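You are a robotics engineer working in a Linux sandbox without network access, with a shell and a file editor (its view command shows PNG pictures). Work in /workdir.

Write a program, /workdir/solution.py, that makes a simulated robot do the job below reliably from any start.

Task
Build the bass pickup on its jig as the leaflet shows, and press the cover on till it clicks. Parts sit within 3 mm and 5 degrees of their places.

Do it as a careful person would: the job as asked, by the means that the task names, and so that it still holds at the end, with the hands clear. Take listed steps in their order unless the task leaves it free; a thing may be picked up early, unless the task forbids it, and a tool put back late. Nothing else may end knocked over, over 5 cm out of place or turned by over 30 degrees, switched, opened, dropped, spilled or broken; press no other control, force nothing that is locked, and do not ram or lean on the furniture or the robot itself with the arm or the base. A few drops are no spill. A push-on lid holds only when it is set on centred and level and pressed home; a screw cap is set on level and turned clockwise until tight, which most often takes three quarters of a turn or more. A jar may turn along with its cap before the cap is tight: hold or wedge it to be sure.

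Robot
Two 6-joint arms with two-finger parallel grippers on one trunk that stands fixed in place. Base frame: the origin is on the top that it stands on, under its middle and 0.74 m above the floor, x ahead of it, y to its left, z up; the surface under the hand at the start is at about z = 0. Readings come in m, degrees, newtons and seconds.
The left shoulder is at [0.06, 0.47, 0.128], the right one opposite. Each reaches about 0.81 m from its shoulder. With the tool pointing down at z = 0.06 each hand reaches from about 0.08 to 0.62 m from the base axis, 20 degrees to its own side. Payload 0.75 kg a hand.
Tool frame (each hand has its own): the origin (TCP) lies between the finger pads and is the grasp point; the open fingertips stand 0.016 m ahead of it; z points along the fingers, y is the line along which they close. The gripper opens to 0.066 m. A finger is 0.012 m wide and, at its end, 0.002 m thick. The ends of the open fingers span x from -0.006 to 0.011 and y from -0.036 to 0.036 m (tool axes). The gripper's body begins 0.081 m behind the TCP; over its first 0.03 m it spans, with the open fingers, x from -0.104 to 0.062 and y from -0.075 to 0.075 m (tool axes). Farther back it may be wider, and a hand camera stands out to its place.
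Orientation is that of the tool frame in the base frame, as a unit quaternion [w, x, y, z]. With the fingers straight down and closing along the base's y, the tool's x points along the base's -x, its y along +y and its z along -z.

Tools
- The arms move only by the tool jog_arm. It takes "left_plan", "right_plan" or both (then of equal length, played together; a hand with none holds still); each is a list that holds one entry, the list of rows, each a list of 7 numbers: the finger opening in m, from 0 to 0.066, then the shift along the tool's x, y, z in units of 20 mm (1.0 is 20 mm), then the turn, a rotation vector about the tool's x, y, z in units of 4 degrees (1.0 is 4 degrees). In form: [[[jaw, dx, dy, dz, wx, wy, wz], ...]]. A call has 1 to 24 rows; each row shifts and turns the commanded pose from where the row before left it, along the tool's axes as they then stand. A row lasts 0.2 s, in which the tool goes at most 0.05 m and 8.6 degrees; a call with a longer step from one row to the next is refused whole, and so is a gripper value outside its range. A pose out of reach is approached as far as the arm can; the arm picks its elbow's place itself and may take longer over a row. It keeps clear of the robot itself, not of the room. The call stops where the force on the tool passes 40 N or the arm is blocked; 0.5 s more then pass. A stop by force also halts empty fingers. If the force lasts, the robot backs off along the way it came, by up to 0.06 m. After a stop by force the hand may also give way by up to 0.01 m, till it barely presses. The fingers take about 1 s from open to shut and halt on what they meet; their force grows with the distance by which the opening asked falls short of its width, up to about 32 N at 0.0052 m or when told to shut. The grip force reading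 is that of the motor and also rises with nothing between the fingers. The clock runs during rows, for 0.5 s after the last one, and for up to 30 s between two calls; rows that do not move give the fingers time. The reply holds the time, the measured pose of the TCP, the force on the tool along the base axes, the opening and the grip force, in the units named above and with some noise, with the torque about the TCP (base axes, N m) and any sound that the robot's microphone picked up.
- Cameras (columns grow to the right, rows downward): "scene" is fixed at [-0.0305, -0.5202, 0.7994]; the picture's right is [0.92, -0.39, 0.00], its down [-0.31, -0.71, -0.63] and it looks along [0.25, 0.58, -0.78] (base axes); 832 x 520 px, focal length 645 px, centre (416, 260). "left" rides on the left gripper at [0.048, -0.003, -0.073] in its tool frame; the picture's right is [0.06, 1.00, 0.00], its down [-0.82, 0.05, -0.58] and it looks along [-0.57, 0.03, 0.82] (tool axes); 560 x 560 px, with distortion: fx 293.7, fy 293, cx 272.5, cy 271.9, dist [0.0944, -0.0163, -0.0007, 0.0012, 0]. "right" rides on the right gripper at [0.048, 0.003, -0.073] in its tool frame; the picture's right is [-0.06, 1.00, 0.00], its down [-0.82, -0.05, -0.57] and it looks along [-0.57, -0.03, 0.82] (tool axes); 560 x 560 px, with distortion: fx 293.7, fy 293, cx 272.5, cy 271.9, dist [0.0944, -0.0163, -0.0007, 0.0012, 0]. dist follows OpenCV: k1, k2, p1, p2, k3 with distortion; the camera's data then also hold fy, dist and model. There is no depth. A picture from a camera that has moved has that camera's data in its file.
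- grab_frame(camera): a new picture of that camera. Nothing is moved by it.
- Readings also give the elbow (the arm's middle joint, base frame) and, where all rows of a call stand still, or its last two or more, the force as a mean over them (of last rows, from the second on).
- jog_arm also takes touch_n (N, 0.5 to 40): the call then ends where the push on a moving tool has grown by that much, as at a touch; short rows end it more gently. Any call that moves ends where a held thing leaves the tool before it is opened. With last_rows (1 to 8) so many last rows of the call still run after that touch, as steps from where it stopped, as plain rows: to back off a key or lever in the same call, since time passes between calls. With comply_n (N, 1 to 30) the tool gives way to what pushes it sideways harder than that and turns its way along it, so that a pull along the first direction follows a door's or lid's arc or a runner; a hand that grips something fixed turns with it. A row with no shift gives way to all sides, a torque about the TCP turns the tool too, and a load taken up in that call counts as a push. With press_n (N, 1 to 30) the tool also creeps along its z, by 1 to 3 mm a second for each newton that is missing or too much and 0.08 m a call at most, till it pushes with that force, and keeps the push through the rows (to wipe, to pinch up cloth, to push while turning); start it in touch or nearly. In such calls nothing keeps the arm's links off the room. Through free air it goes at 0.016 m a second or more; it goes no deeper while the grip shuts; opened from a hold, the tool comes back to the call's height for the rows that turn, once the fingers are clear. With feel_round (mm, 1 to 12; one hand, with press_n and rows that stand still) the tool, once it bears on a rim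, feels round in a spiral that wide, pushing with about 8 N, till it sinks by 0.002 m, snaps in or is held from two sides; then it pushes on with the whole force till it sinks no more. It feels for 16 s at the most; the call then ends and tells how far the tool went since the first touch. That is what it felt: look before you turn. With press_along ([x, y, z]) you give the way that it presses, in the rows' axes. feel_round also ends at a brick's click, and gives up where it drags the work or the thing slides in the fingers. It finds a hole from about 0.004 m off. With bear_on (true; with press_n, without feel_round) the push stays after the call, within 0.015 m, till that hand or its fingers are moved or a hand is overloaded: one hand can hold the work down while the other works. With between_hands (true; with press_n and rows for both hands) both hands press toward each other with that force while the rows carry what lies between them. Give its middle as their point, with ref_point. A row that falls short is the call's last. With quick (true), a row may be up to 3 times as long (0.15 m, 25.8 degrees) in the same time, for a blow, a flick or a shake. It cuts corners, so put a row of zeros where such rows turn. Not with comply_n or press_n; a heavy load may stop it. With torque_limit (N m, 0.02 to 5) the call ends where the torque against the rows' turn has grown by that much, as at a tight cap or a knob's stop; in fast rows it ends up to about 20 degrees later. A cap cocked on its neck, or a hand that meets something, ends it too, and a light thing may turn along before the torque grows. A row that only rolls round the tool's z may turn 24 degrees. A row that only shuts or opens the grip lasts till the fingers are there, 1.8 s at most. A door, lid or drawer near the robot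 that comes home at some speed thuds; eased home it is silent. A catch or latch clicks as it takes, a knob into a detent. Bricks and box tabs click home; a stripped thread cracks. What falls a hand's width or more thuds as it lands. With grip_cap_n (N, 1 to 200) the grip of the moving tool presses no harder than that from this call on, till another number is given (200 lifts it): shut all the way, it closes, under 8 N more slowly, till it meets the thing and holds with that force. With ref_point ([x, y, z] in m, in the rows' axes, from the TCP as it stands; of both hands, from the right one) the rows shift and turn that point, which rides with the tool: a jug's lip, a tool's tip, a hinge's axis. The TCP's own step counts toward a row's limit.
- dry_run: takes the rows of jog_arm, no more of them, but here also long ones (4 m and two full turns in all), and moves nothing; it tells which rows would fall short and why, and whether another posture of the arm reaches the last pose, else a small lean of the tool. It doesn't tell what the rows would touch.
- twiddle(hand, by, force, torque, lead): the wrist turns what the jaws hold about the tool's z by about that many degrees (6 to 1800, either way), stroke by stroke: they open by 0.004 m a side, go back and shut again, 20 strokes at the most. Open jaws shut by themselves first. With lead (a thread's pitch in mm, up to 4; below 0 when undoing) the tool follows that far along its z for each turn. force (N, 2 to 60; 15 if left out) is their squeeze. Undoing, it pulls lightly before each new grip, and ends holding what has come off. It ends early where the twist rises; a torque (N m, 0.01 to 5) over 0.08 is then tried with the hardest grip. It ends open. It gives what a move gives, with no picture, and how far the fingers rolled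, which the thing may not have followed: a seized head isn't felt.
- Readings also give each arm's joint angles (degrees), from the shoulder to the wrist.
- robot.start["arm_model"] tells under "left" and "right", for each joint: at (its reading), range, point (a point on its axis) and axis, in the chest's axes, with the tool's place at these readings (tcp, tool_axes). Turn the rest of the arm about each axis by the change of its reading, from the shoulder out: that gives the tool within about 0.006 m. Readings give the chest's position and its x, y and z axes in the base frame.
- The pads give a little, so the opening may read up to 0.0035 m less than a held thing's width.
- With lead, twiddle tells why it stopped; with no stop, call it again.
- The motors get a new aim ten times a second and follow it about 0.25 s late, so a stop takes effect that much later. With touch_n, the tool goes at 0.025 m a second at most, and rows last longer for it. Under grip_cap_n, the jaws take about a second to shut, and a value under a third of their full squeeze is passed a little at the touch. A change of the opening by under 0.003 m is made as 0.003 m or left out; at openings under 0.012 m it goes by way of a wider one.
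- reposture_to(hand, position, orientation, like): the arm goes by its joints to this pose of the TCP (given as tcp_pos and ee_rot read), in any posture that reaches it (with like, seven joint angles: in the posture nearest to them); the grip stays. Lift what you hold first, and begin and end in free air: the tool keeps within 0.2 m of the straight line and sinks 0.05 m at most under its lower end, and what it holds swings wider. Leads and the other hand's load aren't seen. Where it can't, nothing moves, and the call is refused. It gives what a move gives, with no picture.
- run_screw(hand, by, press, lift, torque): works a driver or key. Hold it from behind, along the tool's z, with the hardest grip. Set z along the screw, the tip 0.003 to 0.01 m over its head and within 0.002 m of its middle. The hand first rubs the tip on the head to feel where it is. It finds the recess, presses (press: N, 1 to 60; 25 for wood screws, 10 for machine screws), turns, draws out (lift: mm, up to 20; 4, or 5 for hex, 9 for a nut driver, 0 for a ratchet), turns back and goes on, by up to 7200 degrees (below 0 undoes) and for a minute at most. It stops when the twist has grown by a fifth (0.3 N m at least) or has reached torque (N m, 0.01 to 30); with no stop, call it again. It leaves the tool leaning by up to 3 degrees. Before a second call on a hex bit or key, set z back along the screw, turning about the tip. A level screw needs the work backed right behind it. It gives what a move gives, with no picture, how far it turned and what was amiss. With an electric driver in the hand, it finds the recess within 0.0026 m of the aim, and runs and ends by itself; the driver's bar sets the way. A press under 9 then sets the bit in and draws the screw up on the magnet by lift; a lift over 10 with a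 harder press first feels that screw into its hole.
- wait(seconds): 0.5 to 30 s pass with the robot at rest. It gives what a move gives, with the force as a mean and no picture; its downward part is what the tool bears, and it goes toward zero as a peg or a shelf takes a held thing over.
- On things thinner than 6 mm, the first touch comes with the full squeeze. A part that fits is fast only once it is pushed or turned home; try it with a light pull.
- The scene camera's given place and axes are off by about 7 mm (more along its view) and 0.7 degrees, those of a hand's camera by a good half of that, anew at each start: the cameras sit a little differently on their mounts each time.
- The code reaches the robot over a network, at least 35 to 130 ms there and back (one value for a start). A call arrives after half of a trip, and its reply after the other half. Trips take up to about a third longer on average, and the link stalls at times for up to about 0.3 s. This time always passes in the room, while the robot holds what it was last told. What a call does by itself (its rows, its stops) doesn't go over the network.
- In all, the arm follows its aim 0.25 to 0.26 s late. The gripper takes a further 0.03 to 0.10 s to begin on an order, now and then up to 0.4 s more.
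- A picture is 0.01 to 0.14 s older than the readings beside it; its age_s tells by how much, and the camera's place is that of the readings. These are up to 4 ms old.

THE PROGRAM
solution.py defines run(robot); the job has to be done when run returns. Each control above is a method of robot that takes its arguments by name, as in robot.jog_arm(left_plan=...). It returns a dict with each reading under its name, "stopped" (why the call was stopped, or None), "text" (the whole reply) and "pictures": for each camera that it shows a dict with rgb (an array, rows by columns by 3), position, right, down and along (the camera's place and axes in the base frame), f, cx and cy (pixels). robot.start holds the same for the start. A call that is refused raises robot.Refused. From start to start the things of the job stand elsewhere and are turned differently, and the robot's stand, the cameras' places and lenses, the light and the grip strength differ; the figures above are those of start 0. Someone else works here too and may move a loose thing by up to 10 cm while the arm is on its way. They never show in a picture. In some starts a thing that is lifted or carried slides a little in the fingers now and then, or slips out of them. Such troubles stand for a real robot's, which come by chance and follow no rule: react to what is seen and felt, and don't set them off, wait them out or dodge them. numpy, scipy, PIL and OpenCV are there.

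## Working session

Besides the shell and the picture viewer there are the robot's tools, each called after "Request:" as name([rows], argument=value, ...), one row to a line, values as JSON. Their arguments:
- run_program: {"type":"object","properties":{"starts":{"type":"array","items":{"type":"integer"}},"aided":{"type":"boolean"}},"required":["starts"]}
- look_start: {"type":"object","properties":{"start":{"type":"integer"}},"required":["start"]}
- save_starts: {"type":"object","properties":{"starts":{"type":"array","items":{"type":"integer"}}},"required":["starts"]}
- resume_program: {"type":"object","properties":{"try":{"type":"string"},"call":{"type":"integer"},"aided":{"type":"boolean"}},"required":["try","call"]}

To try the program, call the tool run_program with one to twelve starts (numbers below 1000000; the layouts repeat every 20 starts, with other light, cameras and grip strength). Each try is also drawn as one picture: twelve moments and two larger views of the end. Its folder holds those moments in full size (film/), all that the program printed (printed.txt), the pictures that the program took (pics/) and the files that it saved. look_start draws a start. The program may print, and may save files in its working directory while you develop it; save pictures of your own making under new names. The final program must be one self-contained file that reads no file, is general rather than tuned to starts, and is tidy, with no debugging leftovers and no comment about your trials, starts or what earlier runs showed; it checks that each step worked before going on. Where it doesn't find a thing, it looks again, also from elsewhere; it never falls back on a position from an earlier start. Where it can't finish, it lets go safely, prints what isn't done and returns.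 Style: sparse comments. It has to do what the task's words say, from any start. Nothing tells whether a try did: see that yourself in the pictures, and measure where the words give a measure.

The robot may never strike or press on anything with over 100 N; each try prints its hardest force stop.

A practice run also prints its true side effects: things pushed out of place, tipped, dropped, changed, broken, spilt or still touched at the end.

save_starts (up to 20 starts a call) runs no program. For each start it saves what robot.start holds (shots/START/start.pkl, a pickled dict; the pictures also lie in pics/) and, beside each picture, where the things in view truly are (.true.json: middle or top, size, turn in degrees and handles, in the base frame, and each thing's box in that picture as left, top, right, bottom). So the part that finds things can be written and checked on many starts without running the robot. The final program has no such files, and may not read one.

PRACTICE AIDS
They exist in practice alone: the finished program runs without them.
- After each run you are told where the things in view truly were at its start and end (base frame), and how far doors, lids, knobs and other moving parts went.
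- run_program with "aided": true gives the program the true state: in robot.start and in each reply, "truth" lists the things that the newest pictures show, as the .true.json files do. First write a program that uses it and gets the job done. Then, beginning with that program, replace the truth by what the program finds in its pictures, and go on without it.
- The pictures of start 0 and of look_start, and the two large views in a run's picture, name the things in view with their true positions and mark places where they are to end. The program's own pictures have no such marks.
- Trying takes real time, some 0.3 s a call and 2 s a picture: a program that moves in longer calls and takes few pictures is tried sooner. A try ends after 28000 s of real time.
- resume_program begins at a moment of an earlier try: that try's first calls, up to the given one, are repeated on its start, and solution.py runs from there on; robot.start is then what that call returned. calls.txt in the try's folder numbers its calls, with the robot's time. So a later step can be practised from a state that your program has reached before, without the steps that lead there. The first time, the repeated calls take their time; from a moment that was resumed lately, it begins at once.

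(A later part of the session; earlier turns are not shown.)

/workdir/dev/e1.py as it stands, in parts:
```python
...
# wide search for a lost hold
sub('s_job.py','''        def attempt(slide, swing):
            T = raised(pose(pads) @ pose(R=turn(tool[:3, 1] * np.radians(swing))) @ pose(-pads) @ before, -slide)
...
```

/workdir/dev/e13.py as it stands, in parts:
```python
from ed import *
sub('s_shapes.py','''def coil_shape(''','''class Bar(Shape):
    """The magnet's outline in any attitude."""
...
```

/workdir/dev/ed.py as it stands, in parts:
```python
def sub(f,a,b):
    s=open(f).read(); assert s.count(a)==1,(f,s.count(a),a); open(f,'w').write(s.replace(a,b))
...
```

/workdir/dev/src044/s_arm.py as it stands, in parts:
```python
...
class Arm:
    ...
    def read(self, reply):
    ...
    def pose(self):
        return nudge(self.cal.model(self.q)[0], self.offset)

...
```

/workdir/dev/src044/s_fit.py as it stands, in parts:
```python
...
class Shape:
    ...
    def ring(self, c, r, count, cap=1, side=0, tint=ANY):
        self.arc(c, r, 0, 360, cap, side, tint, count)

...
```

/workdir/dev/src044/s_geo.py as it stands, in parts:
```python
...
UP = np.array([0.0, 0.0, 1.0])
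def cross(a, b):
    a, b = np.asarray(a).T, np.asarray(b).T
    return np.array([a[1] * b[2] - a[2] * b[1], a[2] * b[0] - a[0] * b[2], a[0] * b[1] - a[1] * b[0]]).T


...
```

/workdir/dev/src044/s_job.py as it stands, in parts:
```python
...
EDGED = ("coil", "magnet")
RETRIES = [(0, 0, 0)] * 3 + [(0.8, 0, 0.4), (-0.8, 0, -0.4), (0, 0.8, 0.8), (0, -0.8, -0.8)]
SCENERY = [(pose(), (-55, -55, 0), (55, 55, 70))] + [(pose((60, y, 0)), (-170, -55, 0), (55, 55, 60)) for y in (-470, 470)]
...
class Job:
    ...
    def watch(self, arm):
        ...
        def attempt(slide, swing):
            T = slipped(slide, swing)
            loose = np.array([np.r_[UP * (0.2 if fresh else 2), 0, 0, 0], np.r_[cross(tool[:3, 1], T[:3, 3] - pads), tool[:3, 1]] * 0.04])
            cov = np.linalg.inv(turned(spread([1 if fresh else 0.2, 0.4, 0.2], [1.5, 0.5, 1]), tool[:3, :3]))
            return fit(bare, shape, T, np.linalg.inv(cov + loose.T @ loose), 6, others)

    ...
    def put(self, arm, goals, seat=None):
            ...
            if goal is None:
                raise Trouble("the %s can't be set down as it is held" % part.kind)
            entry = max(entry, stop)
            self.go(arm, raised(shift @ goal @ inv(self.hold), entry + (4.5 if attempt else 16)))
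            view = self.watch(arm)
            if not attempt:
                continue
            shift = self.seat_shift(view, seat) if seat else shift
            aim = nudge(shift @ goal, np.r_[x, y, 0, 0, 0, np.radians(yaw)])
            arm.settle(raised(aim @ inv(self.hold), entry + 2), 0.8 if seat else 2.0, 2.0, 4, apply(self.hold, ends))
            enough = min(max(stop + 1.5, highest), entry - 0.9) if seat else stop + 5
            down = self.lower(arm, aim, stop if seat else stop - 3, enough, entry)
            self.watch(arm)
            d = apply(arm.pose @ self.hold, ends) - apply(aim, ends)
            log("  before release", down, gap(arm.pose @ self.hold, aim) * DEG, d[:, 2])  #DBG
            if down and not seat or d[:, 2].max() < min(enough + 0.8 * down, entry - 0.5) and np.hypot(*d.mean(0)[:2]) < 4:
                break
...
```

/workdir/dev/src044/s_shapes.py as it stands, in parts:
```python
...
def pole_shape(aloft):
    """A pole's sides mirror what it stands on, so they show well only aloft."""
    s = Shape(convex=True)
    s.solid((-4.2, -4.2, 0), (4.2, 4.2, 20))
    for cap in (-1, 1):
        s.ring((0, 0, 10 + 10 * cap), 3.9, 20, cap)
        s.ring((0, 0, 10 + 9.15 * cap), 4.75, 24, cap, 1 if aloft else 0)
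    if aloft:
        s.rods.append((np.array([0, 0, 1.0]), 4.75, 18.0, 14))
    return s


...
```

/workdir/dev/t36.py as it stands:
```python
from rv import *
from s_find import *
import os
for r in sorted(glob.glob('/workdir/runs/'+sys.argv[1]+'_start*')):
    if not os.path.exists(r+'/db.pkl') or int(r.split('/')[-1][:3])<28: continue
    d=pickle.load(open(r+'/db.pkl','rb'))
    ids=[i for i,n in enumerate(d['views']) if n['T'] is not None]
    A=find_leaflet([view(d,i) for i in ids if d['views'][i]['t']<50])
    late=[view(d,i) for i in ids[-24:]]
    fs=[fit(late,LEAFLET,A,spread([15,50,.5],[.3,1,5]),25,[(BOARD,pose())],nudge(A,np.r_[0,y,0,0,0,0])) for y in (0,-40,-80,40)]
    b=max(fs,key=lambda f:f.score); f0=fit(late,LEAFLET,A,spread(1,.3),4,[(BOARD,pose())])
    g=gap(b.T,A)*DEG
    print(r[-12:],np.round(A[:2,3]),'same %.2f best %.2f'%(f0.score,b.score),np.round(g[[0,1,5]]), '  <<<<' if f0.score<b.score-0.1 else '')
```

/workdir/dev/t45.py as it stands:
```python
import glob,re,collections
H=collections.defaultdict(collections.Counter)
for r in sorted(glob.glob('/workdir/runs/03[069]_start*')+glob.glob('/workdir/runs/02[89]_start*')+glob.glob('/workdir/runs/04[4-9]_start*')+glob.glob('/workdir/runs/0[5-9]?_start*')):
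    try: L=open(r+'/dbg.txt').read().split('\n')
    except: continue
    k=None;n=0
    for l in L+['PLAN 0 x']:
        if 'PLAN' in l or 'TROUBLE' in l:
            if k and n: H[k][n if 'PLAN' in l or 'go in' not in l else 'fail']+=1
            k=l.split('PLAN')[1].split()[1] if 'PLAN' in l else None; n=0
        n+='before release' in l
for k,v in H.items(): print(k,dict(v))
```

```bash
cd /workdir/dev; python - <<'E'
from ed import sub
sub('s_shapes.py','''    for cap in (-1, 1):
        s.ring((0, 0, 10 + 10 * cap), 3.9, 20, cap)
        s.ring((0, 0, 10 + 9.15 * cap), 4.75, 24, cap, 1 if aloft else 0)''','''    for cap, z in ((-1, 0.0), (1, 20.3 if aloft else 20.0)):
        s.ring((0, 0, z), 3.85 if aloft else 3.9, 20, cap)
        s.ring((0, 0, z - 0.9 * cap if aloft else z - 0.85 * cap), 4.75, 24, cap, 1 if aloft else 0)''')
sub('s_shapes.py','''        s.ring((0, 0, z), 3.85 if aloft else 3.9, 20, cap)
        s.ring((0, 0, z - 0.9 * cap if aloft else z - 0.85 * cap), 4.75''','''        s.ring((0, 0, z), 3.9, 20, cap)
        s.ring((0, 0, z - 0.85 * cap), 4.75''')
sub('s_job.py','''            loose = np.array([np.r_[UP * (0.2 if fresh else 2), 0, 0, 0], np.r_[cross(tool[:3, 1], T[:3, 3] - pads), tool[:3, 1]] * 0.04])
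''','''            swung = np.r_[cross(tool[:3, 1], T[:3, 3] - pads), tool[:3, 1]] * (0.01 if fresh and part.kind == "pole" else 0.04)
            loose = np.array([np.r_[UP * (0.2 if fresh else 2), 0, 0, 0], swung])
''')
sub('s_job.py','[(0.8, 0, 0.4), (-0.8, 0, -0.4), (0, 0.8, 0.8), (0, -0.8, -0.8)]','[(-1.4, 0, 0), (1.2, 0, 0), (0, 0.8, 0.7), (0, -0.8, -0.7)]')
sub('s_job.py','np.r_[x, y, 0, 0, 0, np.radians(yaw)])','np.r_[arm.pose[:2, :2] @ (x, y), 0, 0, 0, np.radians(yaw)])')
E
./lg 44_184 630 740 "settle\|look" | cut -c1-150; ./lg 44_185 465 500 "settle" | cut -c1-170;  ./lg 44_173 60 125 "settle\|look" | cut -c1-170
```

```text
 630.4   grip cover 49.90 [ 0.34  0.27 -0.8 ]
 630.4   held cover 0.85 0.85 249 [ 0.12 -0.06  0.21 -0.01  0.04 -0.05]
 640.8   held cover 0.85 0.85 249 [ 0.04 -0.09  0.22  0.47 -0.03  0.01]
 642.1   held cover 0.85 0.85 249 [ 0.03 -0.05  0.18  0.38 -0.04  0.03]
 642.1   bearer 0.68 13 [ 0.15  0.32  0.    0.    0.   -0.01]
 643.7   lower [ 1.46  0.57 19.12  0.12 -0.12  0.  ] [0. 0.] [0.9, 1.3, 1.5]
 646.7   lower [ 0.55  0.87 16.92  0.13 -0.11  0.02] [-0.51 -0.2 ] [1.2, 2.1, 6.4]
 648.3   lower [ 0.55  0.77 16.82  0.13 -0.11  0.02] [-0.51 -0.2 ] [1.5, 2.9, 6.2]
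 651.3   lower [ 0.34  0.57 13.62  0.13 -0.11  0.04] [-0.71 -0.47] [0.5, -0.1, 1.7]
 652.6   lower [ 0.13 -0.03 11.12  0.13 -0.1   0.06] [-0.71 -0.47] [1.1, 2.5, 1.5]
 653.8   lower [-0.22 -0.16  6.99  0.29 -0.09 -0.07] [-0.71 -0.47] [0.4, -0.4, 1.8]
 655.0   lower [-0.37 -0.18  4.39  0.47 -0.24 -0.05] [-0.71 -0.47] [0.5, 2.5, 5.9]
 656.8   lower [-0.26  0.61  3.98  0.46 -0.08 -0.06] [-0.71 -0.47] [-1.2, -6.1, 1.9]
 658.0   held cover 0.84 0.84 249 [ 0.52 -0.05 -0.01  0.27  1.69  0.05]
 658.0   before release True [-0.11  1.47  4.33 -0.99 -0.08  0.  ] [3.59 5.06]
 662.6   inspect cover 0.87 270 [ 0.04  1.31  3.08 -1.85  0.02  0.05] [0.87 0.87 0.87 0.87 0.49 0.5  0.33]
 672.5   press [ 0.74  0.83  0.79  1.55 -0.67 -0.06] [-3.2, -11.0, 30.4]
 677.7   inspect cover 0.87 270 [ 0.31  2.41  3.14 -1.86  0.13  0.24] [0.87 0.87 0.87 0.87 0.87 0.44 0.44]
 685.9   inspect cover 0.75 572 [ 0.38  2.6   3.28 -1.87 -0.28  0.21] [0.75 0.75 0.75 0.75 0.75 0.37 0.34]
 685.9 TROUBLE the cover did not click
 688.9 PLAN 12 cover [ 0.34  2.91 45.77] right 0.08 to [ 0.   0.  32.9] hold [ -0.   0. -90.]
 691.0   see cover 0.88 270 [-0.01  0.32 -0.26  0.    0.09 -0.02]
 693.1   see cover 0.87 270 [ 0.07 -1.    0.24 -0.05  0.02  0.01]
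 696.2   grip cover 49.60 [ 0.3   0.33 -1.54]
 696.2   held cover 0.82 0.82 248 [ 0.09 -0.09 -0.21  0.15  0.06  0.14]
 699.2   held cover 0.83 0.83 248 [ 0.02 -0.01  0.02  0.06  0.04  0.  ]
 700.5   held cover 0.85 0.85 248 [ 0.02 -0.07 -0.06  0.25  0.16  0.01]
 700.5   bearer 0.70 14 [ 0.15  0.32  0.    0.    0.   -0.01]
 701.9   lower [-1.16  0.   17.37  0.02  0.25  0.13] [0. 0.] [0.0, 0.8, 1.9]
 703.1   lower [ 0.64  0.44 14.01  0.05 -0.07 -0.17] [0. 0.] [0.8, 0.6, 1.2]
 704.3   lower [-0.08 -0.17 10.33 -0.2   0.    0.01] [0. 0.] [0.3, 0.7, 2.1]
 705.5   lower [ 0.01  0.    7.6   0.21 -0.05  0.04] [0. 0.] [-0.6, -1.0, 0.5]
 706.6   lower [ 0.59  0.71  4.9   0.21 -0.05  0.05] [0. 0.] [0.5, 1.7, 5.4]
 708.0   lower [ 0.43  1.3   2.2   0.38 -0.2   0.07] [0. 0.] [1.1, 2.8, 9.7]
 709.4   lower [ 0.46  1.24  2.3   0.47 -0.28  0.07] [0. 0.] [2.0, 4.3, 9.2]
 710.8   held cover 0.77 0.77 247 [ 0.75  0.02 -0.39 -0.1   3.28 -0.08]
 710.8   before release True [ 0.19  0.16  2.97 -2.5   0.02  0.24] [1.12 4.83]
 715.6   inspect cover 0.79 209 [ 0.21  0.47  1.17 -0.19  0.36  0.02] [0.79 0.79 0.79 0.43 0.43 0.37 0.35]
 726.6    reply: [('heard', 'snap')]
 726.6   press [ 0.44  0.38 -0.5   1.45 -0.54  0.24] [-3.3, -11.3, 29.2]
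 731.8   inspect cover 0.80 200 [ 0.27  1.1  -0.05 -0.36  0.12  0.12] [0.8  0.8  0.79 0.79 0.43 0.27 0.37]
 736.5 REAL 1127 {'reposture_to': 6, 'jog_arm': 838, 'grab_frame': 168} cpu 93
 465.8   look left v100 0.93 356 [ 0.24  0.03  0.08 -0.08 -0.01  0.12]
 465.8   inspect coil 0.91 335 [ 0.39  0.97  0.54 -0.24 -0.06  0.33] [0.91 0.91 0.91]
 465.8   inspect coil 0.79 336 [ 0.53  0.48  0.54 -0.51  1.1   0.01] [0.79 0.79 0.79]
 465.8   inspect pole 0.67 88 [ 0.09  0.46 -0.05  0.1   0.58  0.08] [0.67 0.64 0.63 0.6  0.32 0.35 0.37]
 465.8   inspect pole 0.65 88 [ 0.13  0.37 -0.31  0.04  0.16 -0.06] [0.65 0.64 0.61 0.59 0.25 0.15 0.13]
 465.8   inspect pole 0.68 88 [ 0.49 -0.11 -0.82 -0.72  0.14  0.05] [0.68 0.66 0.63 0.59 0.5  0.36 0.28]
 465.8   inspect pole 0.71 88 [ 0.83 -0.08 -0.97 -0.7  -1.12  0.16] [0.71 0.68 0.65 0.64 0.47 0.46 0.42]
 465.8   inspect pole 0.74 88 [ 0.16  0.33 -0.11 -0.51 -0.58 -0.07] [0.74 0.72 0.71 0.38 0.35 0.32 0.3 ]
 465.8   inspect pole 0.67 88 [ 0.28  0.29 -0.3  -0.28 -0.59 -0.21] [0.67 0.68 0.68 0.64 0.43 0.33 0.16]
 465.8   inspect pole 0.67 88 [ 0.21  0.73  1.05 -0.11 -0.6  -0.15] [0.67 0.66 0.62 0.61 0.56 0.28 0.27]
 465.8   inspect pole 0.69 88 [ 0.14  0.9   1.24  0.04 -0.71 -0.1 ] [0.69 0.68 0.67 0.62 0.53 0.37 0.17]
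 465.8 PLAN 12 cover [ -31.66 -299.01   19.03] right 4.74 to [ 0.   0.  32.9] hold [ 10.99 -10.99 -89.51]
 476.9   look right v101 0.87 201 [-0.01 -0.8  -0.54 -0.12  0.09  0.05]
 476.9   see cover 0.88 270 [ 0.28 -0.41 -0.56 -0.62 -0.65  0.04]
 479.1 STOP right None ["row 2 (row 2: the arm would meet the robot's body; short by 0.003 m and 0.0 degrees)"]
 479.1 TROUBLE the right arm was stopped
 482.2 PLAN 12 cover [ -31.49 -299.33   18.49] right 5.44 to [  75. -100.   13.] hold [ 21.95 -21.95 -88.04]
 489.1   look right v102 0.89 260 [-0.18 -0.61 -0.39 -0.05  0.1   0.06]
 489.1   see cover 0.87 270 [-0.01  0.08 -0.03  0.36  0.34  0.09]
 491.2   look right v103 0.85 155 [-0.05 -0.5  -0.26 -0.06  0.07  0.03]
 491.2   see cover 0.90 270 [ 0.07 -0.19  0.32 -0.1  -0.27 -0.06]
 495.5   grip cover 49.90 [0.52 0.95 0.39]
 495.5   look right v104 0.80 115 [-0.26 -0.23 -0.22 -0.09  0.07  0.07]
 495.5   held cover 0.87 0.87 248 [-0.21 -0.12 -0.34  0.24 -0.16  0.16]
  65.1   see baseplate 0.83 295 [-0.35 -0.85  0.03 -0.11  0.15 -0.04]
  67.6   see baseplate 0.80 326 [ 0.01 -0.45  0.16  0.2  -0.03 -0.07]
  71.3   grip baseplate 44.20 [-0.44 -0.06 -0.46]
  71.3   held baseplate 0.74 0.74 310 [ 0.02  0.13  0.19 -0.22 -0.11  0.5 ]
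  76.0    reply: [('stopped in row 8 (left hand)', 'the held thing left the tool; the commanded pose is now the measured one')]
  76.0 STOP left stopped in row 8 (left hand): the held thing left the tool; the commanded pose is now the measured one []
  76.0 TROUBLE the left arm was stopped
  92.2   see baseplate 0.27 347 [ 4.9  -4.14 -0.09  0.03  0.01  2.44]
  92.2   inspect baseplate 0.12 628 [ 0.24 -0.73  1.18  2.83  2.82 -0.29] [0.12 0.12 0.12]
  92.2   inspect pole 0.04 88 [ 0.17  0.01  0.33 -0.    0.64  0.  ] [0.04 0.06 0.06 0.06 0.07 0.05 0.04]
  92.2   inspect pole 0.05 132 [-0.14 -0.04 -0.3   0.19 -0.55 -0.  ] [0.05 0.05 0.05 0.04 0.06 0.06 0.06]
  92.2   inspect pole 0.05 80 [-0.29 -0.02 -0.11  0.05 -1.07 -0.  ] [0.05 0.05 0.06 0.05 0.06 0.08 0.09]
  92.2   inspect pole 0.06 132 [-0.25  0.   -1.03 -0.07 -0.91  0.  ] [0.06 0.05 0.06 0.07 0.07 0.07 0.07]
  92.2 STOCK [('magnet', [31, 205, 23], '', 0.71), ('coil', [135, 245, 19], '', 0.97), ('coil', [131, -6, 19], '', 0.94), ('cover', [-105, -296, 17], 
  92.2 PLAN 0 baseplate [-38.43 167.74  23.91] left 3.02 to [ 0.  0. 31.] hold [13.34 19.54 88.13]
 100.2   see baseplate 0.84 333 [-0.08 -0.03  0.04  0.02  0.43  0.08]
 102.8   see baseplate 0.82 331 [-0.19 -0.84 -0.48 -0.11 -0.    0.04]
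 106.3   grip baseplate 44.20 [-0.29  1.86 -0.59]
 106.3   held baseplate 0.80 0.80 309 [ 0.07  0.06 -0.35  1.59 -0.09  0.67]
 111.5   held baseplate 0.73 0.73 309 [-0.09 -0.02 -0.    0.22  0.06 -0.13]
 113.0   held baseplate 0.75 0.75 309 [-0.05 -0.    0.1   0.03 -0.14 -0.02]
 116.3   lower [-0.25  0.3   6.7  -0.07  0.23  0.02] [0. 0.] [0.2, 1.3, 0.7]
 117.5   lower [0.3  0.14 5.66 0.02 0.03 0.22] [0. 0.] [0.3, -0.2, 1.1]
 118.6   lower [ 0.02  0.11  5.18 -0.09  0.03 -0.18] [0. 0.] [-0.2, 0.4, 0.5]
 118.6   held baseplate 0.74 0.74 309 [-0.03  0.01 -0.03  0.26 -0.01 -0.13]
 118.6   before release True [ 0.19  0.45  5.25  0.04  0.34 -0.15] [5.28 5.22]
 123.7   inspect baseplate 0.78 296 [ 0.08  0.63  0.29 -0.09  0.42 -0.16] [0.78 0.79 0.36]
 123.7 PLAN 1 magnet [ 30.52 205.27  23.45] left 3.38 to [ 0.   0.  32.9] hold [-19.61  13.39 -89.59]
```

```bash
cd /workdir/dev; cat > t46.py <<'E'
import glob,re,numpy as np
def nums(s): return np.array([float(x) for x in re.findall(r'-?\d+\.?\d*(?:e-?\d+)?',s)])
for r in sorted(glob.glob('/workdir/runs/03[069]_start*')+glob.glob('/workdir/runs/02[89]_start*')+glob.glob('/workdir/runs/04[4-9]_start*')):
    try: L=open(r+'/dbg.txt').read().split('\n')
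    except: continue
    last=None;snap=False;rel=None
    for l in L:
        if 'before release' in l: rel=nums(l.split('[')[1])
        if 'inspect cover' in l: last=nums(l.split('[')[1])
        if 'snap' in l: snap=True
        if ' press ' in l and last is not None:
            print(r[-12:],'rel %5.1f %5.1f %5.1f | %5.1f %5.1f %5.1f %5.1f %5.1f'%(*rel[:3],*last[:5]),snap); snap=False
E
python t46.py | sort -k9 -n | awk 'NR%3==0 || NR>45'
```

```text
029_start110 rel  -0.1  -1.0   4.5 |  -0.3  -0.1   0.9  -0.2   0.1 True
036_start148 rel   0.1  -0.1   1.3 |   0.0   0.9   1.0  -0.2   0.3 True
030_start111 rel   0.1  -0.4   2.8 |   0.1  -0.5   1.1  -0.1   0.4 True
036_start146 rel  -0.1  -1.2   1.2 |  -0.2   0.2   1.1  -0.1   0.3 True
036_start150 rel  -0.3  -0.1   3.8 |   0.4  -0.7   1.1  -0.0   0.3 True
039_start164 rel   0.8   0.0   2.9 |   0.6   0.7   1.1  -0.1   0.3 True
044_start164 rel   0.5   0.3   2.9 |   0.4   0.4   1.1  -0.0  -0.0 True
029_start108 rel   0.1  -0.5   4.7 |   0.2  -1.4   1.2   0.1   0.2 True
044_start184 rel   0.2   0.2   3.0 |   0.2   0.5   1.2  -0.2   0.4 True
044_start189 rel   1.0   1.7   1.3 |   0.8   0.6   1.2  -0.2   0.0 True
029_start101 rel  -0.0   0.6   5.2 |   0.5   0.5   1.3  -0.2   0.4 True
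036_start145 rel  -0.3   0.7   4.8 |   0.1   0.5   1.3  -0.1   0.1 True
039_start167 rel  -0.0  -0.2   1.3 |  -0.1   0.5   1.3  -0.0  -0.1 True
044_start190 rel   0.0   1.2   5.0 |   0.6  -0.5   1.3  -0.2   0.4 True
030_start118 rel   0.9  -0.5   1.6 |   0.8  -0.0   1.4  -0.2   0.2 True
036_start151 rel   0.9   0.2   5.0 |   0.2  -0.3   1.4  -0.2   0.1 True
036_start152 rel   0.2   0.6   3.5 |  -0.3  -0.3   1.4   0.2  -0.3 True
036_start153 rel  -0.4   0.0   5.9 |  -0.6  -0.1   1.4  -0.1   0.0 True
039_start163 rel   0.4  -0.5   3.1 |   0.6   0.7   1.4  -0.2  -0.0 True
039_start165 rel  -0.9   0.2   1.4 |   0.0  -0.7   1.4  -0.0  -0.1 True
044_start185 rel  -0.0   0.4   4.9 |   0.1  -0.1   1.4  -0.1   0.4 True
036_start155 rel   0.1   0.2   4.8 |   0.9   0.4   2.5   2.3  -2.4 False
044_start184 rel  -0.1   1.5   4.3 |   0.0   1.3   3.1  -1.9   0.0 False
028_start105 rel  -0.1   1.0   5.3 |  -0.2   1.0   3.3  -2.4  -0.4 True
030_start116 rel  -0.2   0.5   3.4 |  -0.3   0.6   3.4  -2.3  -1.0 True
030_start114 rel  -0.0   0.4   4.7 |   0.3   0.7   3.6  -2.8  -1.5 False
```

```bash
cd /workdir/dev; ./mk
```

```text
2063 ../solution.py
```

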